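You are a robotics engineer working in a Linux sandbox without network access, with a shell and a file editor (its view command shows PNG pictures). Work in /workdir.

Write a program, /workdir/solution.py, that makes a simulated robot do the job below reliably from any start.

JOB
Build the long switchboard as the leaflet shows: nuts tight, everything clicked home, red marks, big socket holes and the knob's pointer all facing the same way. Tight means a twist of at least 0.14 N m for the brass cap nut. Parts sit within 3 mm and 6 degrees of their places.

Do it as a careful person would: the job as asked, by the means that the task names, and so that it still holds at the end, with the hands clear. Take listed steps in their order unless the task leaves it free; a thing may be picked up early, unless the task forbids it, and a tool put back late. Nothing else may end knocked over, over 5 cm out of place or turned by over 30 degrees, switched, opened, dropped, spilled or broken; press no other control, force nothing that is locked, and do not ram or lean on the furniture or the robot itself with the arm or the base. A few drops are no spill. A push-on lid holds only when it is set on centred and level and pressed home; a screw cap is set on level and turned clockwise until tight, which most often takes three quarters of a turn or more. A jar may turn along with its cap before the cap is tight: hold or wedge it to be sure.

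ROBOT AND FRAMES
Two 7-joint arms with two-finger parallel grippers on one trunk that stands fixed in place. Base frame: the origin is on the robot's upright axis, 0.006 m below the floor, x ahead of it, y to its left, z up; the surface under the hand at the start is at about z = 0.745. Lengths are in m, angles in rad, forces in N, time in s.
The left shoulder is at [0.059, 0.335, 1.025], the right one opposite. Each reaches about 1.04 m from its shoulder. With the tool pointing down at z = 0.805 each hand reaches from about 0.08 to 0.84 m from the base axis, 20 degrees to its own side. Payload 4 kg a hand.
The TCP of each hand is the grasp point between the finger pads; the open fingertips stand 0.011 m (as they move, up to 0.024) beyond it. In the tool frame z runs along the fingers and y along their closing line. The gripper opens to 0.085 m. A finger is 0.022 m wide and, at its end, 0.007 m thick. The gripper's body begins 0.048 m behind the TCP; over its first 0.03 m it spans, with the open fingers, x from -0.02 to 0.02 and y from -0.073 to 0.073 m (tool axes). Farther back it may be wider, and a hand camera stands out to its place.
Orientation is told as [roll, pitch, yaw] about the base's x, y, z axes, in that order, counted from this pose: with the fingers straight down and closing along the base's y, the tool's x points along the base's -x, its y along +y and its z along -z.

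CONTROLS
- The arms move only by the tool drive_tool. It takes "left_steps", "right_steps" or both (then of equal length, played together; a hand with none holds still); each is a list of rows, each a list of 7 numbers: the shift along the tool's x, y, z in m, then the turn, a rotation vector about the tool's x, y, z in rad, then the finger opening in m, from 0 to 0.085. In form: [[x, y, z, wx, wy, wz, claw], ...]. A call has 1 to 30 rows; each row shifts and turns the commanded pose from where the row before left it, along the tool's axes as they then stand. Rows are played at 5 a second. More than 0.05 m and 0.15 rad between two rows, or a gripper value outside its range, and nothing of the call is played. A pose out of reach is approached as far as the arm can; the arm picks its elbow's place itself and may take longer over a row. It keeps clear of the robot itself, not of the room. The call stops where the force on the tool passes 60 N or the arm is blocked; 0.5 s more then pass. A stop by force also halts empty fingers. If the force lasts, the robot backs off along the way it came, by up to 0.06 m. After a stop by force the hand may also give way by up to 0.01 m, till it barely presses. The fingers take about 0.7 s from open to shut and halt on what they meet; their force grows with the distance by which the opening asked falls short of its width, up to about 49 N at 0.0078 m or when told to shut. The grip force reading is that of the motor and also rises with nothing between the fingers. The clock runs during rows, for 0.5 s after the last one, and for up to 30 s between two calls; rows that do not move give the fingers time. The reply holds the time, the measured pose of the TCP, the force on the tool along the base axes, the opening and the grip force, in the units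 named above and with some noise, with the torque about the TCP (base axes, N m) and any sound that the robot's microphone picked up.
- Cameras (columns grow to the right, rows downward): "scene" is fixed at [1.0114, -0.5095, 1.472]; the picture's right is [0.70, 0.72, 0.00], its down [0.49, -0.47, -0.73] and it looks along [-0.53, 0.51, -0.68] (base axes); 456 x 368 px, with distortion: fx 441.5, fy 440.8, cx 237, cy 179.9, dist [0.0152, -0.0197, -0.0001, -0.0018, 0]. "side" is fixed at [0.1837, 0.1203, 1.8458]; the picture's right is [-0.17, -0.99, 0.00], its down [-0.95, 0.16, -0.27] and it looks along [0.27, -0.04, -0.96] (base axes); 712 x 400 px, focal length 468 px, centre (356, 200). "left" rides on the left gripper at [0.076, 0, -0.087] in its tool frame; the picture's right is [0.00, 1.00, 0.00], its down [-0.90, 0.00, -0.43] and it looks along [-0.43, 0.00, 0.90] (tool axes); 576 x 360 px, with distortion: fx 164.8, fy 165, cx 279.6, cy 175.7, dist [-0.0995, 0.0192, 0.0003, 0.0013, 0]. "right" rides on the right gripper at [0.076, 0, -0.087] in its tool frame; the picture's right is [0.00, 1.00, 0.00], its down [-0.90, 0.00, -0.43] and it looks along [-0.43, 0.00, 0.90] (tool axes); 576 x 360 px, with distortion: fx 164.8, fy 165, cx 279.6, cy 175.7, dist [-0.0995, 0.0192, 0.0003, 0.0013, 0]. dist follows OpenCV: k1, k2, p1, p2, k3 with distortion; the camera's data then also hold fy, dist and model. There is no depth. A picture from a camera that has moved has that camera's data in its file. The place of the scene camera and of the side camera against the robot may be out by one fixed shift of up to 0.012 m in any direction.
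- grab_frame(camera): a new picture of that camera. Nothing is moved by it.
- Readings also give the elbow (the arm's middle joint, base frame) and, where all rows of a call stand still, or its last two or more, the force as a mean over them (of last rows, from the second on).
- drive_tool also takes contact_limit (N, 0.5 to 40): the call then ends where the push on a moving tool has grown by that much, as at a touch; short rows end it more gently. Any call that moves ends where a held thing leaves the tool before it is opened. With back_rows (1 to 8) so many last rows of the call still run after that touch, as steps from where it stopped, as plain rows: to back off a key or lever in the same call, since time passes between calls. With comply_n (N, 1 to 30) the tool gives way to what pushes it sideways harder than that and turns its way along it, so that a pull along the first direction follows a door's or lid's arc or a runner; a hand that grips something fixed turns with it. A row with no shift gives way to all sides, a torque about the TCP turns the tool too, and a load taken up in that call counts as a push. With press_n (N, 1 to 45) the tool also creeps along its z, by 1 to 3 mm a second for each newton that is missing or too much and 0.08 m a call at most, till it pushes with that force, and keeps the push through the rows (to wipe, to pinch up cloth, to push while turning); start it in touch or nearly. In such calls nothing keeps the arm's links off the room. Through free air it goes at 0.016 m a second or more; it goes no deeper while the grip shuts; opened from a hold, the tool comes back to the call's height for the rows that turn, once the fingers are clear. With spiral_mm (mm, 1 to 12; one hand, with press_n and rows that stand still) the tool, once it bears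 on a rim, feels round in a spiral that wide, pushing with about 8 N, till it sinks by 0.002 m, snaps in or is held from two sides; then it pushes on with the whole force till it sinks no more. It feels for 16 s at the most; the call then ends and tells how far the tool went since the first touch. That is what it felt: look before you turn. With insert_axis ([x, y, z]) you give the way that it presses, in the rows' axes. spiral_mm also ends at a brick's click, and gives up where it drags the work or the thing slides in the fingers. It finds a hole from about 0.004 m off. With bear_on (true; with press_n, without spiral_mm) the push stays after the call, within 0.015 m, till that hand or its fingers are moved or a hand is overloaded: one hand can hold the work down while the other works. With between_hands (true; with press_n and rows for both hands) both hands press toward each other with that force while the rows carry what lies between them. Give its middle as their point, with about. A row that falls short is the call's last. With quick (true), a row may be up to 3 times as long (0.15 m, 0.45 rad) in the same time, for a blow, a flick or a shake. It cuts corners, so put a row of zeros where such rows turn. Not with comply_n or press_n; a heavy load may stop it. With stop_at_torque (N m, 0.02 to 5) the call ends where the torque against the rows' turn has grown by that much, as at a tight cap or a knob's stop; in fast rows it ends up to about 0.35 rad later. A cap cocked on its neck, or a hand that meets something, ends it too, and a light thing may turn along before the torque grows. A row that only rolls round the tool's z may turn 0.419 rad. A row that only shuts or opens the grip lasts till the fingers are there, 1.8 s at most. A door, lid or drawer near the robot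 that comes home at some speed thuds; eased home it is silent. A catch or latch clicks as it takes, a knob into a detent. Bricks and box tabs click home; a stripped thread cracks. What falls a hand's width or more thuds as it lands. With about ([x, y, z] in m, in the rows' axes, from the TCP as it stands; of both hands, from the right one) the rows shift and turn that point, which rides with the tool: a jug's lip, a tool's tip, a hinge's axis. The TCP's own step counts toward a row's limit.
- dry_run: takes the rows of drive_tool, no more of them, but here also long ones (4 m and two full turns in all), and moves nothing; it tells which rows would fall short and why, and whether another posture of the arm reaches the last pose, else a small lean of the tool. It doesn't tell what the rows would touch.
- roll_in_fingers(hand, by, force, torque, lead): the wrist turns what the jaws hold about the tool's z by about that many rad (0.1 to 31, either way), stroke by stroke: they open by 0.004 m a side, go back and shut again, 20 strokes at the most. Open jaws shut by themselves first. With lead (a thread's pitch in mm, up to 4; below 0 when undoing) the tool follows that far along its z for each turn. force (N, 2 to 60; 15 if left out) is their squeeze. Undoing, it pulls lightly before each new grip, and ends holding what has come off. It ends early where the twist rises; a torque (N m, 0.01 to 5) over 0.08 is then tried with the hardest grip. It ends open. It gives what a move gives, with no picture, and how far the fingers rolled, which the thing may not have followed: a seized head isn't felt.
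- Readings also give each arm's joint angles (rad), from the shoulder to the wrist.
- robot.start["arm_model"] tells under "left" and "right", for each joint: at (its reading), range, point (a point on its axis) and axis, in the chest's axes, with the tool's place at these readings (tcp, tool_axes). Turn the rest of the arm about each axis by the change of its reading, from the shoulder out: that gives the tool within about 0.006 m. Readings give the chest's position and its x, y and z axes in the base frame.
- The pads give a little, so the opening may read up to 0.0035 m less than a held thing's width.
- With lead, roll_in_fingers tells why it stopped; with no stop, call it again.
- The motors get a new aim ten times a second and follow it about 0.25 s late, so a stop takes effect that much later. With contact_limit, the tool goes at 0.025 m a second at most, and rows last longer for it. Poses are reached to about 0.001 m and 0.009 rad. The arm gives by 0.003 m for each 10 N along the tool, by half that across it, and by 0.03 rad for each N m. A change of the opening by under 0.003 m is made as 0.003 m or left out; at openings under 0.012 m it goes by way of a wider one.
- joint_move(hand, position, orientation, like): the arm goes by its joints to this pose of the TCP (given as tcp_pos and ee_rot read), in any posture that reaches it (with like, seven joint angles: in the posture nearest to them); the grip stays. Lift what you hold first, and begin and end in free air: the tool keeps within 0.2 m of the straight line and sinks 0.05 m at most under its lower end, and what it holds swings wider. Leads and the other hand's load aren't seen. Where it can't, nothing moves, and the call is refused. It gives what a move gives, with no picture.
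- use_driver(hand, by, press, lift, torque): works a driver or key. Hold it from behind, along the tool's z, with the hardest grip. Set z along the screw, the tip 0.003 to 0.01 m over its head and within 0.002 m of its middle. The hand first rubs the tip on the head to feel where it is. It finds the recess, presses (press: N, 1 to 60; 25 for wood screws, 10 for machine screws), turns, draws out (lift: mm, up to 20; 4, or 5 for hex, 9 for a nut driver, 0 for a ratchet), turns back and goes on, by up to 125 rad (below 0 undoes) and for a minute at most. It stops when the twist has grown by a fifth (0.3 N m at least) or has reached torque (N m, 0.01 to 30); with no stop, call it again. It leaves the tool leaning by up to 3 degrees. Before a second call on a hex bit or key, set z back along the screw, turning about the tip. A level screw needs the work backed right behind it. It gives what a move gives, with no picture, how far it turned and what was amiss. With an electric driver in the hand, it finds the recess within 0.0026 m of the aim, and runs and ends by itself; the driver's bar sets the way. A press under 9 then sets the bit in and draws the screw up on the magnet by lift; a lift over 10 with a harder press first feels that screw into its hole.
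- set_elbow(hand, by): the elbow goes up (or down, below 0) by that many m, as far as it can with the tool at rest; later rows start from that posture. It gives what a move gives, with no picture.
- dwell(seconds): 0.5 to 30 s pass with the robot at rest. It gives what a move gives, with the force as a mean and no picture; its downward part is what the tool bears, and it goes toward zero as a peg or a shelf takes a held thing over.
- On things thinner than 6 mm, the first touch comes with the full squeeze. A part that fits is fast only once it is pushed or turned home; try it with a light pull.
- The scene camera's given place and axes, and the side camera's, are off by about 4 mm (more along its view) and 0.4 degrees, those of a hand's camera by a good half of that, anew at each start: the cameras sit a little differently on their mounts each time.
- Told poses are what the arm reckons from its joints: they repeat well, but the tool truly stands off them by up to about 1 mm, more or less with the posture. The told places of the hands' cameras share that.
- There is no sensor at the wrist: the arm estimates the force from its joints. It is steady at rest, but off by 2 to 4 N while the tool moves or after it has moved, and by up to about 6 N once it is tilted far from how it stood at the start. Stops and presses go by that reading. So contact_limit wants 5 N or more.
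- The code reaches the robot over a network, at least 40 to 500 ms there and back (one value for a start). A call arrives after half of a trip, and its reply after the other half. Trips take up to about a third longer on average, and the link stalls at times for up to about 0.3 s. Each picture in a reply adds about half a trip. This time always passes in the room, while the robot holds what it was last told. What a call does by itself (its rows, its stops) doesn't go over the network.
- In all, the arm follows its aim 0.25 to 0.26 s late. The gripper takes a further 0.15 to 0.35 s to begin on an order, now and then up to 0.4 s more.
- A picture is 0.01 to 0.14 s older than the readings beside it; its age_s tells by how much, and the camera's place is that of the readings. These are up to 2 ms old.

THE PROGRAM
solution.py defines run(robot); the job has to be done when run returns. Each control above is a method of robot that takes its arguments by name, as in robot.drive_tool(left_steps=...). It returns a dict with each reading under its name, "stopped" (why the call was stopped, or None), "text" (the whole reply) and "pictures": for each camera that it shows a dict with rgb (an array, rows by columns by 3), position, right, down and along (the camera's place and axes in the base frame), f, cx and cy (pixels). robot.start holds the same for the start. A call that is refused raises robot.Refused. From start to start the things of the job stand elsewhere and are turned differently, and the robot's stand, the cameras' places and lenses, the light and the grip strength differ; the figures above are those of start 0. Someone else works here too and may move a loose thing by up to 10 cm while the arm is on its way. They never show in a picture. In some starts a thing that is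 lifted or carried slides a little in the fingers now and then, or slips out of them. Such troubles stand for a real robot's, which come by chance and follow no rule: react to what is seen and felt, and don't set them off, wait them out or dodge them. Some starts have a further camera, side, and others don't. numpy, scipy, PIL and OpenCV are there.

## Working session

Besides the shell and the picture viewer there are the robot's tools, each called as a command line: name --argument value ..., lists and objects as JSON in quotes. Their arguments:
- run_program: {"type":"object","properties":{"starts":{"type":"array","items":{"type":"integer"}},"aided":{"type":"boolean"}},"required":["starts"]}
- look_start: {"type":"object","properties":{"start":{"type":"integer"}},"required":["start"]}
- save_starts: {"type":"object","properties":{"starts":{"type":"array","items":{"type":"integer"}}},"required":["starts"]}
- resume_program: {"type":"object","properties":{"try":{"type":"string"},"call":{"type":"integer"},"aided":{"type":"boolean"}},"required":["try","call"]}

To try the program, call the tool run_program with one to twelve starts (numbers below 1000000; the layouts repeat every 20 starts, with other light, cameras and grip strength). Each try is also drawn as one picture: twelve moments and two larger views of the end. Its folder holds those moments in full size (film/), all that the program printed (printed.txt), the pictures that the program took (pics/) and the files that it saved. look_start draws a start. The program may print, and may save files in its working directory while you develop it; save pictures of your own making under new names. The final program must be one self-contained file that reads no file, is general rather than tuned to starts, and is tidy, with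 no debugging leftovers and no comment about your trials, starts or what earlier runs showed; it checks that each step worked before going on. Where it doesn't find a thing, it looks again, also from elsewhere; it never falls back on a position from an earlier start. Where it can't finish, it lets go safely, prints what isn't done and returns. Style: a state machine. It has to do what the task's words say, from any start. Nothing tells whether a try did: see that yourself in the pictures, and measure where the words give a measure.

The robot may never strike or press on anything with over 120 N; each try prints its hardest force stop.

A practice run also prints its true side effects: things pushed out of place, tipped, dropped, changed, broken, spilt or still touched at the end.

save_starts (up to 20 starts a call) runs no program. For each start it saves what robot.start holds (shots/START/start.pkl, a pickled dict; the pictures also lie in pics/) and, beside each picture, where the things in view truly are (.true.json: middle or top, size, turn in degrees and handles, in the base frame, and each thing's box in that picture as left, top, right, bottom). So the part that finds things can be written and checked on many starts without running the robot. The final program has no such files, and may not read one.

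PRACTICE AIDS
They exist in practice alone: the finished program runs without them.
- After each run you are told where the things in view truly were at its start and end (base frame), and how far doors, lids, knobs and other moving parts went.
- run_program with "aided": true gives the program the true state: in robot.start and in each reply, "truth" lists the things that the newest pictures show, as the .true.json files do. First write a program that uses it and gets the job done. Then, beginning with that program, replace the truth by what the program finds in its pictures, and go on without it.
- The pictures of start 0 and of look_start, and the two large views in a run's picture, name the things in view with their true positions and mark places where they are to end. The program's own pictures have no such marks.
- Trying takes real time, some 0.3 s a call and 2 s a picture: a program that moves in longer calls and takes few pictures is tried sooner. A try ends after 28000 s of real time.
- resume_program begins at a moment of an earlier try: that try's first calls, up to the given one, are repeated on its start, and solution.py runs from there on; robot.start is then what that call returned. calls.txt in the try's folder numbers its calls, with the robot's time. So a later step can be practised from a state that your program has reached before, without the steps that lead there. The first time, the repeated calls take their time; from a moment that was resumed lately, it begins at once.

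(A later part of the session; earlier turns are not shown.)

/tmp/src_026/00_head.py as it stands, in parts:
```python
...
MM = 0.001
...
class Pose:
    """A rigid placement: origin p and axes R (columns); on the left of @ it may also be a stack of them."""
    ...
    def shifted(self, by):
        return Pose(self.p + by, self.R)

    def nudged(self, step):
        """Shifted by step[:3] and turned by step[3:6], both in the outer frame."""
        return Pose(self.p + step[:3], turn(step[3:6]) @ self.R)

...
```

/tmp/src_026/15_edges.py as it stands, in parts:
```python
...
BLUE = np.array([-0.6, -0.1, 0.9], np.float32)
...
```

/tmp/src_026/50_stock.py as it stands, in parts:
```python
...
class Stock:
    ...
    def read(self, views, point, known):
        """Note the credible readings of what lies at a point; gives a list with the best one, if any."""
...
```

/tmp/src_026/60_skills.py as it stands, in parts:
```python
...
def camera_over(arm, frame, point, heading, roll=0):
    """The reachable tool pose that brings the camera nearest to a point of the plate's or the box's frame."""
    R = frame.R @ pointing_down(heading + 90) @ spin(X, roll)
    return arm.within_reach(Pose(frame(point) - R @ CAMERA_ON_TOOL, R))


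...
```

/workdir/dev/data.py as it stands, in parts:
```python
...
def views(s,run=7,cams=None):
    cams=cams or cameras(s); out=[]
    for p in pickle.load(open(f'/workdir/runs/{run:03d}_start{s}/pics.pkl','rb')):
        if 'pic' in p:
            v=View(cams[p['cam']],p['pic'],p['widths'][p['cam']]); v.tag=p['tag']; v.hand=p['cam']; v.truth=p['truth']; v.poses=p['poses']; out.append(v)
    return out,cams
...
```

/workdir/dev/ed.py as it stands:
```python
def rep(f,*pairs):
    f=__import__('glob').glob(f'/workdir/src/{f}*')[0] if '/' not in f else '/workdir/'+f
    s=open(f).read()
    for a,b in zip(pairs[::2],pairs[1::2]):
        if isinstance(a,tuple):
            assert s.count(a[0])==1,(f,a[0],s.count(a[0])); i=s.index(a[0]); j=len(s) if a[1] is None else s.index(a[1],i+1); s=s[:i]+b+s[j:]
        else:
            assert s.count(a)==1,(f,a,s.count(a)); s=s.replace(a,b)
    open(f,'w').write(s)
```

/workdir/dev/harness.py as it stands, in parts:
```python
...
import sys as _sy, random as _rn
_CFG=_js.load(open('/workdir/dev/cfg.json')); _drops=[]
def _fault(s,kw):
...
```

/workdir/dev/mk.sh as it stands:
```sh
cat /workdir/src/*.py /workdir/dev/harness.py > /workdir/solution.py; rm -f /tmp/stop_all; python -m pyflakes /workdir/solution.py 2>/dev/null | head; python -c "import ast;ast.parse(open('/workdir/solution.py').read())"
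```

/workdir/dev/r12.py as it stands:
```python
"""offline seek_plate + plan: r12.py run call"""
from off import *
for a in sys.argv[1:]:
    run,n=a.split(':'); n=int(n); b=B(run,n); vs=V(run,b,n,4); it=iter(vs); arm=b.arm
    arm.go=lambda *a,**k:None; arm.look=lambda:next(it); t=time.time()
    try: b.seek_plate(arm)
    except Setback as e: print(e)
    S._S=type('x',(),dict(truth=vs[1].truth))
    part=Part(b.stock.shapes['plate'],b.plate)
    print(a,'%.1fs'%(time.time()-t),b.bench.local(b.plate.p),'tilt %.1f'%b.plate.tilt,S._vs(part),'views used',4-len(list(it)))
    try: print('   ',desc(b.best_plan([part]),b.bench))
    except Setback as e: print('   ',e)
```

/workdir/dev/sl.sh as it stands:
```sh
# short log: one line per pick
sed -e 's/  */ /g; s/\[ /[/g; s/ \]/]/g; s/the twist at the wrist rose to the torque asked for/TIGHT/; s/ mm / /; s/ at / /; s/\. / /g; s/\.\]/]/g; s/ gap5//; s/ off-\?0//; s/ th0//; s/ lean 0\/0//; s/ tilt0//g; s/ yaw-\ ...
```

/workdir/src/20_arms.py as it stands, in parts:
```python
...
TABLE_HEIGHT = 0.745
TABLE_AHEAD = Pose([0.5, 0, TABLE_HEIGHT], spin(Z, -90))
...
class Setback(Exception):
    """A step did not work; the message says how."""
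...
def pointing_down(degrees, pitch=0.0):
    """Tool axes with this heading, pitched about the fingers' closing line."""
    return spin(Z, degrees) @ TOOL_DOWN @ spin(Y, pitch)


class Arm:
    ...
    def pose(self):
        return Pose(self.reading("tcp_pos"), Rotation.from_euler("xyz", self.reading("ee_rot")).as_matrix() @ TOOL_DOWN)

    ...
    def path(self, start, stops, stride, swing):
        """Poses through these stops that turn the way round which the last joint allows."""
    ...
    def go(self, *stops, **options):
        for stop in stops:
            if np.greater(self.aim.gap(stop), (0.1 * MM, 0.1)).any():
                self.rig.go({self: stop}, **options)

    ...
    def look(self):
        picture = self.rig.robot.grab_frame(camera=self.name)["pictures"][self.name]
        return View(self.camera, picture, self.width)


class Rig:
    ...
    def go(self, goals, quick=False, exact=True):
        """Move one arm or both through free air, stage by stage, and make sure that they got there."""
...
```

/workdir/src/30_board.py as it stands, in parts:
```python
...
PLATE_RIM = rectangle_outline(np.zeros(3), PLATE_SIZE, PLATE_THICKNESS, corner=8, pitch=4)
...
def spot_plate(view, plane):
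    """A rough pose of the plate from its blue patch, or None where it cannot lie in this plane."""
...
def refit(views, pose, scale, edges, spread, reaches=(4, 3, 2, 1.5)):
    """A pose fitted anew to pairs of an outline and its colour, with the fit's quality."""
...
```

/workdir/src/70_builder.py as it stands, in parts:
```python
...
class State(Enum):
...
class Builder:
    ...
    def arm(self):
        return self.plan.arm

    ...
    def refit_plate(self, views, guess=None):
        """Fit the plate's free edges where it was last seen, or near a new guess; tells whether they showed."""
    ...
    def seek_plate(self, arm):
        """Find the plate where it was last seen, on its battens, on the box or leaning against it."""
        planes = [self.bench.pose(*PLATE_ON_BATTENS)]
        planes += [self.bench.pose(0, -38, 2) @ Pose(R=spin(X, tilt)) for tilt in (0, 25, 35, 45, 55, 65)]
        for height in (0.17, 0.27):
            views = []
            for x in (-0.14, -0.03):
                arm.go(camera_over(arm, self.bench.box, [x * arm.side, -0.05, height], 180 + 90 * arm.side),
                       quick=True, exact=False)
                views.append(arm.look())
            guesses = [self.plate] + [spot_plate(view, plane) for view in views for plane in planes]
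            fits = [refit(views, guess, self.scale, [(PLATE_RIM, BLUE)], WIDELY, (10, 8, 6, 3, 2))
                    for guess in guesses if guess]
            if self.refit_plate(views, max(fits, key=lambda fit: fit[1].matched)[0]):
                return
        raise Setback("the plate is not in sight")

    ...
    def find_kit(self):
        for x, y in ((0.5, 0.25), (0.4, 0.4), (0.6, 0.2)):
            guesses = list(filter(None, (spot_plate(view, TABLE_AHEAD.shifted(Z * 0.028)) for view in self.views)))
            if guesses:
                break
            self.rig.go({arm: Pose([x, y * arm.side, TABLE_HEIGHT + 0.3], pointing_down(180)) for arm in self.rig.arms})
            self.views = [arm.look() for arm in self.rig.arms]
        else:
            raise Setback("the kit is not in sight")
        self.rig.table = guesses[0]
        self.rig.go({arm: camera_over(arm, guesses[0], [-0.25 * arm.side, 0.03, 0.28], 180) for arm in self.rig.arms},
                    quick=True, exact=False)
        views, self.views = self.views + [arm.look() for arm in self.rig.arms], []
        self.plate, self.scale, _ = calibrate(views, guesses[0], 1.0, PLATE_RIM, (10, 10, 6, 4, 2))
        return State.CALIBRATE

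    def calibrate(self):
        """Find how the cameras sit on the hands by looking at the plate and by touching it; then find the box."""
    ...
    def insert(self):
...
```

View /tmp/a.png

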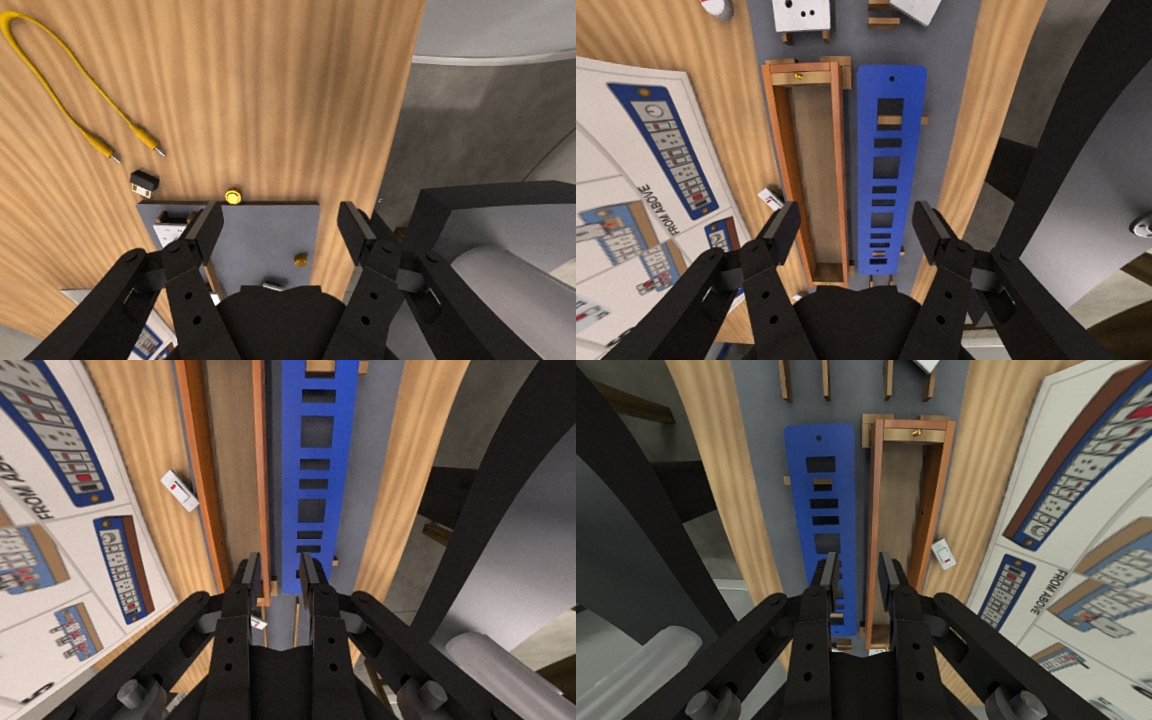

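```bash
cd /workdir && cat > /tmp/e.py <<'EOF'
import sys; sys.path.insert(0,'/workdir/dev')
from ed import rep
rep('70', ('            fits = [refit(views, guess', '        raise Setback("the plate is not in sight")'),
'''            if self.refit_plate(views, likeliest_plate(views, guesses, self.scale)):
                return
''',
('        for x, y in ((0.5, 0.25)', '        return State.CALIBRATE'), '''        plane = TABLE_AHEAD.shifted(Z * 0.028)
        for x, y in ((0.5, 0.25), (0.4, 0.4), (0.6, 0.2)):
            guesses = [guess for view in self.views if (guess := spot_plate(view, plane))]
            if guesses:
                break
            self.rig.go({arm: Pose([x, y * arm.side, TABLE_HEIGHT + 0.3], pointing_down(180)) for arm in self.rig.arms})
            self.views = [arm.look() for arm in self.rig.arms]
        else:
            raise Setback("the kit is not in sight")
        self.rig.table = guesses[0]
        self.rig.go({arm: camera_over(arm, guesses[0], [-0.25 * arm.side, 0.03, 0.28], 180) for arm in self.rig.arms},
                    quick=True, exact=False)
        views, self.views = self.views + [arm.look() for arm in self.rig.arms], []
        guesses += [spot_plate(view, plane) for view in views[-2:]]
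        self.plate, self.scale, _ = calibrate(views, likeliest_plate(views, guesses, 1.0, FLAT), 1.0, PLATE_RIM, (10, 10, 6, 4, 2))
''')
EOF
python - <<'EOF'
s=open('/tmp/e.py').read()
i=s.index("('        for x, y in ((0.5, 0.25)'"); open('/tmp/e.py','w').write(s[:i]+")\n")
EOF
python /tmp/e.py && cat > /tmp/e.py <<'EOF'
import sys; sys.path.insert(0,'/workdir/dev')
from ed import rep
rep('70', ('\n# How far a pose may be off', '\n\nclass State'), '')
rep('30', '''

def scaled(''', '''
# How far a pose may be off before it is fitted to pictures: shifts in m, then turns in rad
SLIGHTLY = [0.003] * 3 + [1e-5, 1e-5, 0.01]
ANYHOW = [0.004] * 3 + [0.004, 0.004, 0.03]
WIDELY = [0.012] * 3 + [0.012, 0.012, 0.09]


def scaled(''', '''    return pose.nudged(fit.unknowns), fit
''', '''    return pose.nudged(fit.unknowns), fit


def likeliest_plate(views, guesses, scale):
    """The best fit of the plate's rim that any of these guesses leads to, also when it is slid along."""
    fits = [refit(views, guess @ Pose(X * slide * MM), scale, [(PLATE_RIM, BLUE)], WIDELY, (10, 8, 6, 3, 2))
            for guess in guesses if guess for slide in (0, -15, 15, -30, 30)]
    return max(fits, key=lambda fit: fit[1].matched)[0]
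''')
EOF
python /tmp/e.py && cd dev && python r12.py 027_start17:99 027_start17:110 027_start17:125 026_start5:100 027_start0:96 027_start4:74 2>&1 | cut -c1-120; sed -n 1,12p ../src/70_builder.py
```

```text
027_start17:99 0.2s [  0.2 -91.9 -29.1] tilt 0.6 <[1.4 0.3 0.7] yaw0 tilt180> views used 2
    [  1. -92. -31.] t1 sc0 r FIT c14 w20 gap5 off0 d6 th0 lean 1/0
027_start17:110 0.1s [  0.3 -91.8 -29.2] tilt 0.5 <[1.5 0.2 0.6] yaw0 tilt180> views used 2
    [  1. -92. -31.] t0 sc0 r FIT c14 w20 gap5 off0 d6 th0 lean 0/0
027_start17:125 0.1s [  0.6 -92.6 -30.2] tilt 0.4 <[ 0.7 -0.1 -0.5] yaw0 tilt180> views used 2
    [  1. -93. -32.] t0 sc0 r FIT c14 w74 gap3 off0 d4 th0 lean 0/0
026_start5:100 0.3s [ -0.4 -52.5 -14.1] tilt 47.2 <[-0.5  0.  -0. ] yaw0 tilt49> views used 4
    [  0. -51. -15.] t47 sc0 l FIT c35 w20 gap5 off0 d2 th0 lean 47/0
027_start0:96 0.1s [ -0.1 -75.  -27.4] tilt 0.7 <[ 1.2 -1.   0.4] yaw-0 tilt0> views used 2
    [  1. -75. -29.] t1 sc0 l FIT c15 w21 gap5 off0 d6 th0 lean 1/0
Traceback (most recent call last):
  File "/workdir/dev/r12.py", line 4, in <module>
    run,n=a.split(':'); n=int(n); b=B(run,n); vs=V(run,b,n,4); it=iter(vs); arm=b.arm
                                                                                ^^^^^
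  File "/tmp/solh_9219.py", line 1924, in arm
AttributeError: 'NoneType' object has no attribute 'arm'
# ---------------------------------------------------------------------------
# The state machine
# ---------------------------------------------------------------------------

MOST_SETBACKS, MOST_STOPOVERS = 8, 10


class State(Enum):
    FIND_KIT = auto()
    CALIBRATE = auto()
    SURVEY = auto()
    CHOOSE = auto()
```

```bash
cd /workdir && echo '{"drop":{"plate":0,"any":0.22}}' > dev/cfg.json && sh dev/mk.sh
```

```text
(no output)
```

run_program --starts '[1,2,3,6,8,9,11,12]' --aided true

```text
start 1: the program ran to its end; ended at 2074 s after 1109 calls; force stops 0; side effects: none; picture: runs/028_start1/film.png
truly, at the start (base frame, m): long cover plate middle [0.44, 0.041, 0.768], turned -85.0 degrees; brass cap nut middle [0.412, -0.316, 0.76], turned 81.0 degrees; brass cap nut middle [0.491, -0.239, 0.76], turned -96.0 degrees; clip-in socket middle [0.565, -0.171, 0.765], turned -85.0 degrees; clip-in socket middle [0.665, -0.258, 0.759], turned 28.0 degrees; clip-in switch middle [0.511, 0.423, 0.767], turned -85.0 degrees; clip-in switch middle [0.611, 0.34, 0.754], turned 166.0 degrees; clip-in switch middle [0.523, 0.364, 0.766], turned -165.0 degrees; clip-in switch middle [0.525, 0.267, 0.767], turned -85.0 degrees; clip-in switch middle [0.328, 0.128, 0.754], turned 177.0 degrees; fuse holder middle [0.465, 0.299, 0.764], turned -164.0 degrees; pilot lamp module middle [0.313, 0.394, 0.754], turned 114.0 degrees; fan speed module middle [0.579, -0.318, 0.772], turned -85.0 degrees; fuse carrier middle [0.456, -0.174, 0.76], turned 172.0 degrees; fan speed knob middle [0.672, -0.35, 0.75], turned -30.0 degrees; long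 varnished back box middle [0.545, 0.051, 0.782], turned -85.0 degrees
truly, at the end (base frame, m): long cover plate middle [0.552, 0.053, 0.799], turned -85.0 degrees; brass cap nut middle [0.567, -0.103, 0.807], turned 162.0 degrees; brass cap nut middle [0.539, 0.209, 0.807], turned 10.0 degrees; clip-in socket middle [0.549, 0.085, 0.795], turned -85.0 degrees; clip-in socket middle [0.557, -0.002, 0.795], turned -85.0 degrees; clip-in switch middle [0.491, 0.039, 0.762], turned -84.0 degrees; clip-in switch middle [0.544, 0.139, 0.796], turned -85.0 degrees; clip-in switch middle [0.554, 0.031, 0.796], turned -85.0 degrees; clip-in switch middle [0.552, 0.053, 0.796], turned -85.0 degrees; clip-in switch middle [0.546, 0.118, 0.796], turned -85.0 degrees; fuse holder middle [0.541, 0.183, 0.795], turned 95.0 degrees; pilot lamp module middle [0.542, 0.161, 0.796], turned 95.0 degrees; fan speed module middle [0.563, -0.067, 0.801], turned -84.0 degrees; fuse carrier middle [0.541, 0.183, 0.805], turned -85.0 degrees; fan speed knob middle [0.563, -0.067, 0.813], turned -81.0 degrees; yellow link plug middle [0.558, 0.57, 0.747], turned 115.0 degrees
socket at +56 mm, SET_DOWN: it slipped out of the fingers
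switch at +22 mm, INSERT: it slipped out of the fingers
switch at +22 mm, PICK: the fingers closed to 0 mm instead of 53 mm
switch at +22 mm, LOCATE: there is no way to take it
switch at +22 mm, PICK: the fingers closed to 25 mm instead of 32 mm
switch at +22 mm, INSERT: it did not enter its seat
switch at +22 mm, PICK: the fingers closed to 25 mm instead of 32 mm
switch at +22 mm, PICK: the fingers closed to 0 mm instead of 32 mm
switch at +90 mm, LOCATE: there is no way to take it
switch at +90 mm, LOCATE: there is no way to take it
holder at -135 mm, ALIGN: it slipped out of the fingers
Not done: switch at +90 mm.

start 2: the program ran to its end; ended at 1815 s after 1003 calls; force stops 0; side effects: none; picture: runs/028_start2/film.png
truly, at the start (base frame, m): long cover plate middle [0.442, -0.035, 0.77], turned -86.0 degrees; brass cap nut middle [0.669, -0.278, 0.749], turned 149.0 degrees; brass cap nut middle [0.669, -0.341, 0.749], turned -121.0 degrees; clip-in socket middle [0.571, -0.26, 0.767], turned -86.0 degrees; clip-in socket middle [0.629, -0.436, 0.766], turned 166.0 degrees; clip-in switch middle [0.523, 0.366, 0.768], turned -86.0 degrees; clip-in switch middle [0.625, 0.254, 0.754], turned 82.0 degrees; clip-in switch middle [0.531, 0.257, 0.768], turned -86.0 degrees; clip-in switch middle [0.611, 0.32, 0.754], turned 108.0 degrees; clip-in switch middle [0.508, 0.434, 0.754], turned -12.0 degrees; fuse holder middle [0.347, 0.34, 0.765], turned -65.0 degrees; pilot lamp module middle [0.365, 0.268, 0.766], turned 164.0 degrees; fan speed module middle [0.524, -0.417, 0.771], turned -108.0 degrees; fuse carrier middle [0.359, -0.189, 0.749], turned -79.0 degrees; fan speed knob middle [0.483, -0.318, 0.762], turned -9.0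 degrees; long varnished back box middle [0.553, -0.026, 0.784], turned -86.0 degrees
truly, at the end (base frame, m): long cover plate middle [0.554, -0.028, 0.802], turned -86.0 degrees; brass cap nut middle [0.541, 0.138, 0.81], turned 5.0 degrees; brass cap nut middle [0.567, -0.192, 0.81], turned 67.0 degrees; clip-in socket middle [0.558, -0.085, 0.798], turned -86.0 degrees; clip-in socket middle [0.551, 0.007, 0.798], turned -86.0 degrees; clip-in switch middle [0.561, -0.119, 0.799], turned -86.0 degrees; clip-in switch middle [0.547, 0.064, 0.799], turned -86.0 degrees; clip-in switch middle [0.556, -0.05, 0.799], turned -86.0 degrees; clip-in switch middle [0.549, 0.041, 0.799], turned -85.0 degrees; clip-in switch middle [0.554, -0.028, 0.799], turned -86.0 degrees; fuse holder middle [0.543, 0.11, 0.798], turned -86.0 degrees; pilot lamp module middle [0.545, 0.087, 0.799], turned 95.0 degrees; fan speed module middle [0.564, -0.153, 0.804], turned -86.0 degrees; fuse carrier middle [0.543, 0.11, 0.808], turned -86.0 degrees; fan speed knob middle [0.564, -0.153, 0.817], turned -86.0 degrees; yellow link plug middle [0.499, 0.49, 0.747], turned 83.0 degrees
nut at +163 mm, INSERT: it slipped out of the fingers
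nut at -163 mm, ALIGN: it slipped out of the fingers
socket at -34 mm, INSERT: it slipped out of the fingers
socket at +56 mm, ALIGN: it slipped out of the fingers
lamp at -112 mm, ALIGN: it slipped out of the fingers
fan at +124 mm, SET_DOWN: it slipped out of the fingers
fan at +124 mm, SET_DOWN: a pose was out of reach
The switchboard is built.

start 3: the program ran to its end; ended at 2111 s after 1186 calls; force stops 0; side effects: none; picture: runs/028_start3/film.png
truly, at the start (base frame, m): long cover plate middle [0.393, 0.05, 0.771], turned -88.0 degrees; brass cap nut middle [0.302, -0.331, 0.752], turned 56.0 degrees; brass cap nut middle [0.365, -0.302, 0.763], turned -136.0 degrees; clip-in socket middle [0.504, -0.166, 0.768], turned -88.0 degrees; clip-in socket middle [0.587, -0.341, 0.761], turned 104.0 degrees; clip-in switch middle [0.485, 0.421, 0.769], turned -88.0 degrees; clip-in switch middle [0.528, 0.386, 0.768], turned -109.0 degrees; clip-in switch middle [0.578, 0.296, 0.754], turned 27.0 degrees; clip-in switch middle [0.49, 0.267, 0.769], turned -88.0 degrees; clip-in switch middle [0.565, 0.483, 0.756], turned -14.0 degrees; fuse holder middle [0.504, 0.513, 0.755], turned -166.0 degrees; pilot lamp module middle [0.297, 0.22, 0.756], turned 162.0 degrees; fan speed module middle [0.416, -0.368, 0.761], turned -2.0 degrees; fuse carrier middle [0.29, -0.034, 0.752], turned 144.0 degrees; fan speed knob middle [0.421, -0.3, 0.764], turned -63.0 degrees; long varnished back box middle [0.497, 0.053, 0.784], turned -88.0 degrees
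truly, at the end (base frame, m): long cover plate middle [0.497, 0.052, 0.801], turned -88.0 degrees; brass cap nut middle [0.492, 0.207, 0.809], turned 147.0 degrees; brass cap nut middle [0.502, -0.102, 0.809], turned -98.0 degrees; clip-in socket middle [0.498, -0.001, 0.797], turned -88.0 degrees; clip-in socket middle [0.495, 0.085, 0.797], turned -88.0 degrees; clip-in switch middle [0.499, -0.033, 0.798], turned -88.0 degrees; clip-in switch middle [0.497, 0.052, 0.798], turned -89.0 degrees; clip-in switch middle [0.497, 0.031, 0.798], turned -88.0 degrees; clip-in switch middle [0.494, 0.117, 0.798], turned -88.0 degrees; clip-in switch middle [0.494, 0.138, 0.798], turned -89.0 degrees; fuse holder middle [0.492, 0.181, 0.797], turned 92.0 degrees; pilot lamp module middle [0.493, 0.16, 0.798], turned -88.0 degrees; fan speed module middle [0.5, -0.066, 0.803], turned -88.0 degrees; fuse carrier middle [0.492, 0.181, 0.807], turned 92.0 degrees; fan speed knob middle [0.5, -0.066, 0.815], turned -94.0 degrees; yellow link plug middle [0.466, 0.594, 0.75], turned 102.0 degrees
nut at -163 mm, ALIGN: it slipped out of the fingers
socket at -34 mm, INSERT: it slipped out of the fingers
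switch at -90 mm, INSERT: it slipped out of the fingers
switch at +0 mm, ALIGN: it slipped out of the fingers
switch at +22 mm, ALIGN: it slipped out of the fingers
fan at +124 mm, INSERT: it slipped out of the fingers
knob at +124 mm, FASTEN: it is not in its seat
knob at +124 mm, FASTEN: it is not in its seat
The switchboard is built.

start 6: the program ran to its end; ended at 2353 s after 1367 calls; force stops 0; side effects: none; picture: runs/028_start6/film.png
truly, at the start (base frame, m): long cover plate middle [0.48, 0.078, 0.771], turned -95.0 degrees; brass cap nut middle [0.445, -0.177, 0.763], turned -77.0 degrees; brass cap nut middle [0.486, -0.216, 0.763], turned 172.0 degrees; clip-in socket middle [0.661, -0.08, 0.755], turned -15.0 degrees; clip-in socket middle [0.467, -0.343, 0.762], turned 176.0 degrees; clip-in switch middle [0.611, 0.422, 0.769], turned -169.0 degrees; clip-in switch middle [0.716, 0.408, 0.757], turned 3.0 degrees; clip-in switch middle [0.682, 0.247, 0.757], turned -21.0 degrees; clip-in switch middle [0.687, 0.345, 0.762], turned -78.0 degrees; clip-in switch middle [0.43, 0.313, 0.768], turned 85.0 degrees; fuse holder middle [0.538, 0.526, 0.755], turned -116.0 degrees; pilot lamp module middle [0.452, 0.386, 0.768], turned -4.0 degrees; fan speed module middle [0.645, -0.248, 0.761], turned 12.0 degrees; fuse carrier middle [0.579, -0.39, 0.752], turned 172.0 degrees; fan speed knob middle [0.365, -0.297, 0.759], turned -86.0 degrees; long varnished back box middle [0.586, 0.069, 0.785], turned -95.0 degrees
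truly, at the end (base frame, m): long cover plate middle [0.588, 0.07, 0.802], turned -94.0 degrees; brass cap nut middle [0.599, 0.227, 0.81], turned 59.0 degrees; brass cap nut middle [0.575, -0.088, 0.81], turned -105.0 degrees; clip-in socket middle [0.59, 0.103, 0.798], turned -95.0 degrees; clip-in socket middle [0.531, 0.017, 0.778], turned -94.0 degrees; clip-in switch middle [0.588, 0.07, 0.799], turned -94.0 degrees; clip-in switch middle [0.595, 0.157, 0.799], turned -94.0 degrees; clip-in switch middle [0.581, -0.017, 0.799], turned -95.0 degrees; clip-in switch middle [0.586, 0.048, 0.799], turned -95.0 degrees; clip-in switch middle [0.593, 0.135, 0.799], turned -94.0 degrees; fuse holder middle [0.598, 0.201, 0.798], turned 85.0 degrees; pilot lamp module middle [0.596, 0.179, 0.799], turned 86.0 degrees; fan speed module middle [0.578, -0.05, 0.804], turned -94.0 degrees; fuse carrier middle [0.598, 0.201, 0.808], turned 85.0 degrees; fan speed knob middle [0.578, -0.05, 0.817], turned -95.0 degrees; yellow link plug middle [0.622, -0.459, 0.75], turned 36.0 degrees
nut at -163 mm, INSERT: it slipped out of the fingers
socket at +56 mm, INSERT: it slipped out of the fingers
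switch at +0 mm, ALIGN: it slipped out of the fingers
switch at +0 mm, PICK: the fingers closed to 0 mm instead of 53 mm
switch at +90 mm, PICK: the fingers met something on their way in
switch at +90 mm, PICK: the fingers met something on their way in
switch at +90 mm, PICK: the fingers met something on their way in
switch at +90 mm, SET_DOWN: it slipped out of the fingers
holder at -135 mm, ALIGN: it slipped out of the fingers
lamp at -112 mm, INSERT: it slipped out of the fingers
fan at +124 mm, INSERT: it slipped out of the fingers
knob at +124 mm, SET_DOWN: it slipped out of the fingers
carrier at -135 mm, SET_DOWN: it slipped out of the fingers
Not done: socket at +56 mm.

start 8: the program ran to its end; ended at 2428 s after 1264 calls; force stops 0; side effects: none; picture: runs/028_start8/film.png
truly, at the start (base frame, m): long cover plate middle [0.614, -0.009, 0.763], turned -83.0 degrees; brass cap nut middle [0.675, -0.379, 0.755], turned -179.0 degrees; brass cap nut middle [0.697, -0.324, 0.755], turned 43.0 degrees; clip-in socket middle [0.746, -0.218, 0.761], turned -83.0 degrees; clip-in socket middle [0.853, -0.356, 0.747], turned 60.0 degrees; clip-in switch middle [0.765, 0.315, 0.749], turned 96.0 degrees; clip-in switch middle [0.682, 0.324, 0.762], turned 97.0 degrees; clip-in switch middle [0.75, 0.237, 0.76], turned 137.0 degrees; clip-in switch middle [0.763, 0.386, 0.749], turned -177.0 degrees; clip-in switch middle [0.481, 0.417, 0.746], turned -100.0 degrees; fuse holder middle [0.499, 0.206, 0.747], turned -2.0 degrees; pilot lamp module middle [0.617, 0.298, 0.761], turned 25.0 degrees; fan speed module middle [0.763, -0.365, 0.767], turned -83.0 degrees; fuse carrier middle [0.708, -0.43, 0.744], turned -39.0 degrees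; fan speed knob middle [0.591, -0.388, 0.756], turned -84.0 degrees; switchboard kit board middle [0.661, -0.003, 0.752], turned -83.0 degrees
truly, at the end (base frame, m): long cover plate middle [0.719, 0.002, 0.794], turned -83.0 degrees; brass cap nut middle [0.701, 0.159, 0.802], turned -146.0 degrees; brass cap nut middle [0.738, -0.154, 0.802], turned 56.0 degrees; clip-in socket middle [0.715, 0.035, 0.79], turned -83.0 degrees; clip-in socket middle [0.725, -0.052, 0.79], turned -83.0 degrees; clip-in switch middle [0.712, 0.067, 0.791], turned -83.0 degrees; clip-in switch middle [0.719, 0.002, 0.791], turned -83.0 degrees; clip-in switch middle [0.709, 0.089, 0.791], turned -83.0 degrees; clip-in switch middle [0.729, -0.084, 0.791], turned -83.0 degrees; clip-in switch middle [0.722, -0.019, 0.791], turned -83.0 degrees; fuse holder middle [0.704, 0.132, 0.79], turned -83.0 degrees; pilot lamp module middle [0.707, 0.111, 0.791], turned -83.0 degrees; fan speed module middle [0.733, -0.117, 0.796], turned -83.0 degrees; fuse carrier middle [0.704, 0.132, 0.8], turned -83.0 degrees; fan speed knob middle [0.733, -0.117, 0.808], turned -83.0 degrees; yellow link plug middle [0.696, 0.575, 0.742], turned 138.0 degrees
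plate at +0 mm, PICK: it slipped out of the fingers
nut at +163 mm, INSERT: it slipped out of the fingers
nut at -163 mm, SET_DOWN: it slipped out of the fingers
socket at +56 mm, ALIGN: it slipped out of the fingers
socket at +56 mm, PICK: the fingers met something on their way in
switch at -90 mm, INSERT: it slipped out of the fingers
switch at +22 mm, SET_DOWN: it slipped out of the fingers
switch at +90 mm, SET_DOWN: it slipped out of the fingers
fan at +124 mm, ALIGN: it slipped out of the fingers
knob at +124 mm, ALIGN: it slipped out of the fingers
The switchboard is built.

start 9: the program ran to its end; ended at 2177 s after 1320 calls; force stops 0; side effects: none; picture: runs/028_start9/film.png
truly, at the start (base frame, m): long cover plate middle [0.371, 0.102, 0.763], turned -85.0 degrees; brass cap nut middle [0.394, -0.148, 0.755], turned 42.0 degrees; brass cap nut middle [0.565, -0.302, 0.755], turned 37.0 degrees; clip-in socket middle [0.503, -0.118, 0.76], turned -85.0 degrees; clip-in socket middle [0.598, -0.184, 0.747], turned -153.0 degrees; clip-in switch middle [0.541, 0.503, 0.748], turned 166.0 degrees; clip-in switch middle [0.577, 0.373, 0.748], turned 177.0 degrees; clip-in switch middle [0.45, 0.443, 0.762], turned -106.0 degrees; clip-in switch middle [0.46, 0.339, 0.762], turned -85.0 degrees; clip-in switch middle [0.43, 0.554, 0.748], turned 52.0 degrees; fuse holder middle [0.288, 0.369, 0.759], turned -62.0 degrees; pilot lamp module middle [0.26, 0.253, 0.748], turned 180.0 degrees; fan speed module middle [0.374, -0.301, 0.765], turned 9.0 degrees; fuse carrier middle [0.291, -0.125, 0.743], turned -153.0 degrees; fan speed knob middle [0.44, -0.176, 0.756], turned -72.0 degrees; long varnished back box middle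 [0.481, 0.113, 0.778], turned -85.0 degrees
truly, at the end (base frame, m): long cover plate middle [0.481, 0.113, 0.795], turned -84.0 degrees; brass cap nut middle [0.466, 0.276, 0.803], turned -54.0 degrees; brass cap nut middle [0.496, -0.051, 0.803], turned -137.0 degrees; clip-in socket middle [0.486, 0.056, 0.791], turned -84.0 degrees; clip-in socket middle [0.478, 0.147, 0.791], turned -84.0 degrees; clip-in switch middle [0.49, 0.022, 0.793], turned -85.0 degrees; clip-in switch middle [0.483, 0.09, 0.793], turned -84.0 degrees; clip-in switch middle [0.481, 0.113, 0.793], turned -84.0 degrees; clip-in switch middle [0.472, 0.203, 0.793], turned -84.0 degrees; clip-in switch middle [0.474, 0.181, 0.793], turned -84.0 degrees; fuse holder middle [0.468, 0.248, 0.791], turned 96.0 degrees; pilot lamp module middle [0.47, 0.226, 0.793], turned -83.0 degrees; fan speed module middle [0.493, -0.012, 0.798], turned -84.0 degrees; fuse carrier middle [0.468, 0.248, 0.802], turned 96.0 degrees; fan speed knob middle [0.493, -0.012, 0.81], turned -84.0 degrees; yellow link plug middle [0.432, 0.613, 0.741], turned 131.0 degrees
nut at +163 mm, INSERT: it slipped out of the fingers
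socket at -34 mm, ALIGN: it slipped out of the fingers
switch at -90 mm, ALIGN: it slipped out of the fingers
switch at -90 mm, LOCATE: there is no way to take it
switch at -68 mm, INSERT: it slipped out of the fingers
switch at +90 mm, SET_DOWN: it slipped out of the fingers
knob at +124 mm, INSERT: it slipped out of the fingers
carrier at -135 mm, SET_DOWN: it slipped out of the fingers
The switchboard is built.

start 11: the program ran to its end; ended at 2099 s after 1164 calls; force stops 0; side effects: none; picture: runs/028_start11/film.png
truly, at the start (base frame, m): long cover plate middle [0.579, 0.08, 0.767], turned -86.0 degrees; brass cap nut middle [0.764, -0.179, 0.759], turned 160.0 degrees; brass cap nut middle [0.657, -0.217, 0.759], turned -179.0 degrees; clip-in socket middle [0.701, -0.139, 0.765], turned -86.0 degrees; clip-in socket middle [0.545, -0.305, 0.763], turned 29.0 degrees; clip-in switch middle [0.662, 0.466, 0.766], turned -86.0 degrees; clip-in switch middle [0.669, 0.313, 0.766], turned -25.0 degrees; clip-in switch middle [0.666, 0.392, 0.766], turned 98.0 degrees; clip-in switch middle [0.751, 0.451, 0.75], turned 30.0 degrees; clip-in switch middle [0.496, 0.228, 0.764], turned 24.0 degrees; fuse holder middle [0.46, 0.433, 0.751], turned 53.0 degrees; pilot lamp module middle [0.538, 0.526, 0.753], turned 2.0 degrees; fan speed module middle [0.626, -0.301, 0.769], turned 39.0 degrees; fuse carrier middle [0.513, -0.049, 0.759], turned 134.0 degrees; fan speed knob middle [0.615, -0.186, 0.76], turned -175.0 degrees; switchboard kit board middle [0.627, 0.083, 0.755], turned -86.0 degrees
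truly, at the end (base frame, m): long cover plate middle [0.686, 0.086, 0.798], turned -86.0 degrees; brass cap nut middle [0.676, 0.245, 0.806], turned 25.0 degrees; brass cap nut middle [0.698, -0.073, 0.806], turned -13.0 degrees; clip-in socket middle [0.69, 0.031, 0.794], turned -86.0 degrees; clip-in socket middle [0.684, 0.119, 0.794], turned -86.0 degrees; clip-in switch middle [0.682, 0.152, 0.796], turned -86.0 degrees; clip-in switch middle [0.686, 0.086, 0.796], turned -86.0 degrees; clip-in switch middle [0.68, 0.174, 0.796], turned -86.0 degrees; clip-in switch middle [0.692, -0.002, 0.796], turned -86.0 degrees; clip-in switch middle [0.688, 0.064, 0.796], turned -87.0 degrees; fuse holder middle [0.677, 0.219, 0.794], turned -86.0 degrees; pilot lamp module middle [0.679, 0.197, 0.796], turned -86.0 degrees; fan speed module middle [0.694, -0.035, 0.801], turned -86.0 degrees; fuse carrier middle [0.677, 0.219, 0.805], turned -86.0 degrees; fan speed knob middle [0.694, -0.035, 0.813], turned -89.0 degrees; yellow link plug middle [0.721, 0.658, 0.746], turned 127.0 degrees
socket at -34 mm, SET_DOWN: it slipped out of the fingers
socket at +56 mm, INSERT: it slipped out of the fingers
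switch at -90 mm, ALIGN: it slipped out of the fingers
switch at +90 mm, ALIGN: it slipped out of the fingers
holder at -135 mm, INSERT: it slipped out of the fingers
lamp at -112 mm, INSERT: it slipped out of the fingers
The switchboard is built.

start 12: the program ran to its end; ended at 2317 s after 1322 calls; force stops 0; side effects: none; picture: runs/028_start12/film.png
truly, at the start (base frame, m): long cover plate middle [0.448, 0.068, 0.775], turned -91.0 degrees; brass cap nut middle [0.345, -0.298, 0.757], turned -81.0 degrees; brass cap nut middle [0.344, -0.175, 0.755], turned -70.0 degrees; clip-in socket middle [0.55, -0.158, 0.772], turned -91.0 degrees; clip-in socket middle [0.393, -0.235, 0.77], turned -95.0 degrees; clip-in switch middle [0.569, 0.44, 0.772], turned 12.0 degrees; clip-in switch middle [0.646, 0.426, 0.76], turned -74.0 degrees; clip-in switch middle [0.561, 0.338, 0.774], turned -91.0 degrees; clip-in switch middle [0.65, 0.345, 0.76], turned -21.0 degrees; clip-in switch middle [0.351, 0.305, 0.758], turned 66.0 degrees; fuse holder middle [0.557, 0.515, 0.759], turned 80.0 degrees; pilot lamp module middle [0.422, 0.383, 0.772], turned -10.0 degrees; fan speed module middle [0.63, -0.29, 0.77], turned 1.0 degrees; fuse carrier middle [0.543, -0.375, 0.755], turned -40.0 degrees; fan speed knob middle [0.437, -0.312, 0.768], turned 152.0 degrees; long varnished back box middle [0.555, 0.066, 0.789], turned -91.0 degrees
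truly, at the end (base frame, m): long cover plate middle [0.555, 0.066, 0.806], turned -91.0 degrees; brass cap nut middle [0.559, 0.224, 0.814], turned 158.0 degrees; brass cap nut middle [0.552, -0.093, 0.814], turned 138.0 degrees; clip-in socket middle [0.554, 0.011, 0.802], turned -91.0 degrees; clip-in socket middle [0.556, 0.099, 0.802], turned -91.0 degrees; clip-in switch middle [0.555, 0.044, 0.803], turned -91.0 degrees; clip-in switch middle [0.557, 0.131, 0.803], turned -91.0 degrees; clip-in switch middle [0.556, 0.066, 0.813], turned -91.0 degrees; clip-in switch middle [0.557, 0.153, 0.803], turned -91.0 degrees; clip-in switch middle [0.553, -0.022, 0.803], turned -92.0 degrees; fuse holder middle [0.558, 0.197, 0.802], turned -91.0 degrees; pilot lamp module middle [0.558, 0.175, 0.803], turned -91.0 degrees; fan speed module middle [0.552, -0.055, 0.808], turned -92.0 degrees; fuse carrier middle [0.558, 0.197, 0.812], turned 89.0 degrees; fan speed knob middle [0.552, -0.055, 0.82], turned -92.0 degrees; yellow link plug middle [0.555, -0.467, 0.754], turned 67.0 degrees
plate at +0 mm, CALIBRATE: the pictures of it do not agree
nut at -163 mm, SET_DOWN: it slipped out of the fingers
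switch at -90 mm, INSERT: it slipped out of the fingers
switch at -68 mm, INSERT: it slipped out of the fingers
switch at +0 mm, INSERT: it slipped out of the fingers
switch at +0 mm, PICK: the fingers closed to 25 mm instead of 33 mm
switch at +0 mm, PICK: the fingers closed to 25 mm instead of 33 mm
switch at +0 mm, PICK: the fingers closed to 40 mm instead of 53 mm
switch at +0 mm, PICK: the fingers closed to 25 mm instead of 33 mm
switch at +0 mm, PICK: the fingers closed to 25 mm instead of 33 mm
switch at +0 mm, PICK: the fingers closed to 25 mm instead of 33 mm
switch at +0 mm, PICK: the fingers closed to 25 mm instead of 33 mm
switch at +22 mm, FASTEN: it is not in its seat
switch at +22 mm, FASTEN: it is not in its seat
switch at +22 mm, PICK: the fingers closed to 25 mm instead of 33 mm
switch at +22 mm, PICK: it slipped out of the fingers
switch at +22 mm, PICK: the fingers closed to 0 mm instead of 33 mm
switch at +22 mm, PICK: the fingers closed to 0 mm instead of 33 mm
switch at +22 mm, PICK: the fingers closed to 25 mm instead of 33 mm
switch at +22 mm, PICK: it slipped out of the fingers
switch at +90 mm, SET_DOWN: it slipped out of the fingers
Not done: switch at +0 mm, switch at +22 mm.
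```

```bash
cd /workdir; sh dev/sl.sh 028_start3 | grep -A3 knob | cut -c1-420; echo; sh dev/sl.sh 028_start1 | grep 'knob\|switch +22\|switch +90\|SURV' | cut -c1-330; echo; sh dev/sl.sh 028_start6 | grep 'socket +56\|SURV' | cut -c1-250
```

```text
@1020 1860s knob +124 [369 -93 -36] sc697 r FIT c1 w24 d4 <[0.1 -0.6 -0.9] yaw1>|hold <[0.1 -0.1 -1.4] yaw2>|in 0.9|touch -5.2|!! FASTEN @1050 it is not in its seat|touch -5.3|!! FASTEN @1064 it is not in its seat
@1070 1937s knob +124 !! not found
@1081 1958s knob +124 [47 116 -48] sc716 l FIT c3 w24 d4 <[-0.3 -0.7 -1.4] yaw-1>|hold <[-0.6 -0.1 -0.7] yaw2>|in 10.9 s0.7|touch 1.8|snap 25
@1123 2027s carrier -135 [84 -221 -48] t90 sc899 r set c28 w30 gap3 off-6 d4 th52 lean 38/53 -> [0 -125] <[-0.3 0.1 -0.5] yaw-90 tilt90>
@1148 2068s carrier -135 [-1 -126 -31] sc604 l FIT c1 w30 d4 <[-0.2 0.6 -1.5]>|hold <[-0.3 0 -2.8]>|in 12.8 s0.9|touch 2.2|snap 25
@1184 2111s FINISH k0.951 missing 0 cpu 99 MB 240 |

@41 85s SURVEY k0.962 missing 0 cpu 21 MB 206 
@309 860s SURVEY k0.962 missing 0 cpu 39 MB 238 
@490 1110s switch +22 [-388 2 -30] sc1485 l FIT c9 w53 d4 <[0 -0.2 -1.8]>|!! INSERT @515 it slipped out of the fingers
@519 1148s switch +22 [5 -74 -30] t53 sc574 l set c44 w53 gap2 d-3 th90 lean 44/44 -> [-4 -123] t53 <[-1.9 -1.4 3.6] yaw147 tilt70>|!! PICK @530 the fingers closed to 0 instead of 53 mm|!! LOCATE @541 there is no way to take it
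@541 1183s switch +22 !! not found
@556 1220s SURVEY k0.962 missing 0 cpu 77 MB 242 
@587 1258s switch +22 [-328 15 -25] t174 sc1132 l set c38 w32 off-6 d0 th142 lean 31/43 -> [-65 -122] t100 <[-2.6 -0.5 12.2] yaw-0 tilt8>|!! PICK @601 the fingers closed to 25 instead of 32 mm
@612 1288s switch +22 [-329 15 -29] t13 sc1121 l FIT c12 w53 off-6 d2 th8 lean 6/8 <[-3.5 0.1 0.4] yaw-4 tilt8>|hold <[0.1 -2.2 -1] yaw-2 tilt23>|in 15.0 s12.4 13.1 s10.4 10.5 s10.7|!! INSERT @643 it did not enter its seat
@658 1384s switch +22 [-328 16 -25] t162 sc1046 l set c41 w32 off-6 d0 th142 lean 19/43 -> [-65 -122] t100 <[-3.4 0.2 11.7] yaw1 tilt9>|!! PICK @669 the fingers closed to 25 instead of 32 mm
@680 1413s switch +22 [-329 16 -25] t176 sc1106 l set c56 w32 d4 th180 lean 4/4 -> [-60 -125] t176 <[-2.2 -0.3 12.2] yaw0 tilt10>|!! PICK @691 the fingers closed to 0 instead of 32 mm
@701 1443s switch +22 [-332 16 -29] t7 sc1098 l FIT c16 w53 off-6 d2 lean 7/0 <[-3.6 -0.1 -0.6] yaw-1 tilt8>|hold <[0.4 -3.6 -1.3] yaw1 tilt15>|in 18.5 s13.6 s9.9 10.7 s8.9 8.8|touch 1.5|snap 35|!! LOCATE @743 there is no way to take it
@743 1548s switch +90 !! not found
@759 1568s switch +90 !! not found
@770 1594s SURVEY k0.962 missing 0 cpu 114 MB 243 |!! LOCATE @800 there is no way to take it
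@800 1634s switch +90 !! not found
@817 1653s switch +90 !! not found
@828 1679s SURVEY k0.962 missing 0 cpu 141 MB 245 
@996 1922s knob +124 [428 91 -49] sc756 r FIT c1 w25 d4 <[-0.8 -1.2 -1.2]>|hold <[0.9 -0 -0.8] yaw-1>|in 10.0 s0.4|touch 0.7|snap 25
@1105 2074s FINISH k0.962 missing 0 cpu 156 MB 245 ['switch +90 mm']|

@48 102s SURVEY k0.968 missing 0 cpu 21 MB 206 
@289 821s socket +56 [436 -88 -38] t27 sc2498 r FIT c8 w53 d4 lean 27/0 <[0.2 -0 0] yaw0 tilt28>|!! INSERT @324 it slipped out of the fingers
@328 869s socket +56 !! not found
@339 907s SURVEY k0.968 missing 1 cpu 34 MB 234 
@375 945s SURVEY k0.968 missing 1 cpu 35 MB 234 
@410 981s SURVEY k0.968 missing 1 cpu 36 MB 234 
@1365 2353s FINISH k0.968 missing 1 cpu 108 MB 234 ['socket +56 mm']|
```

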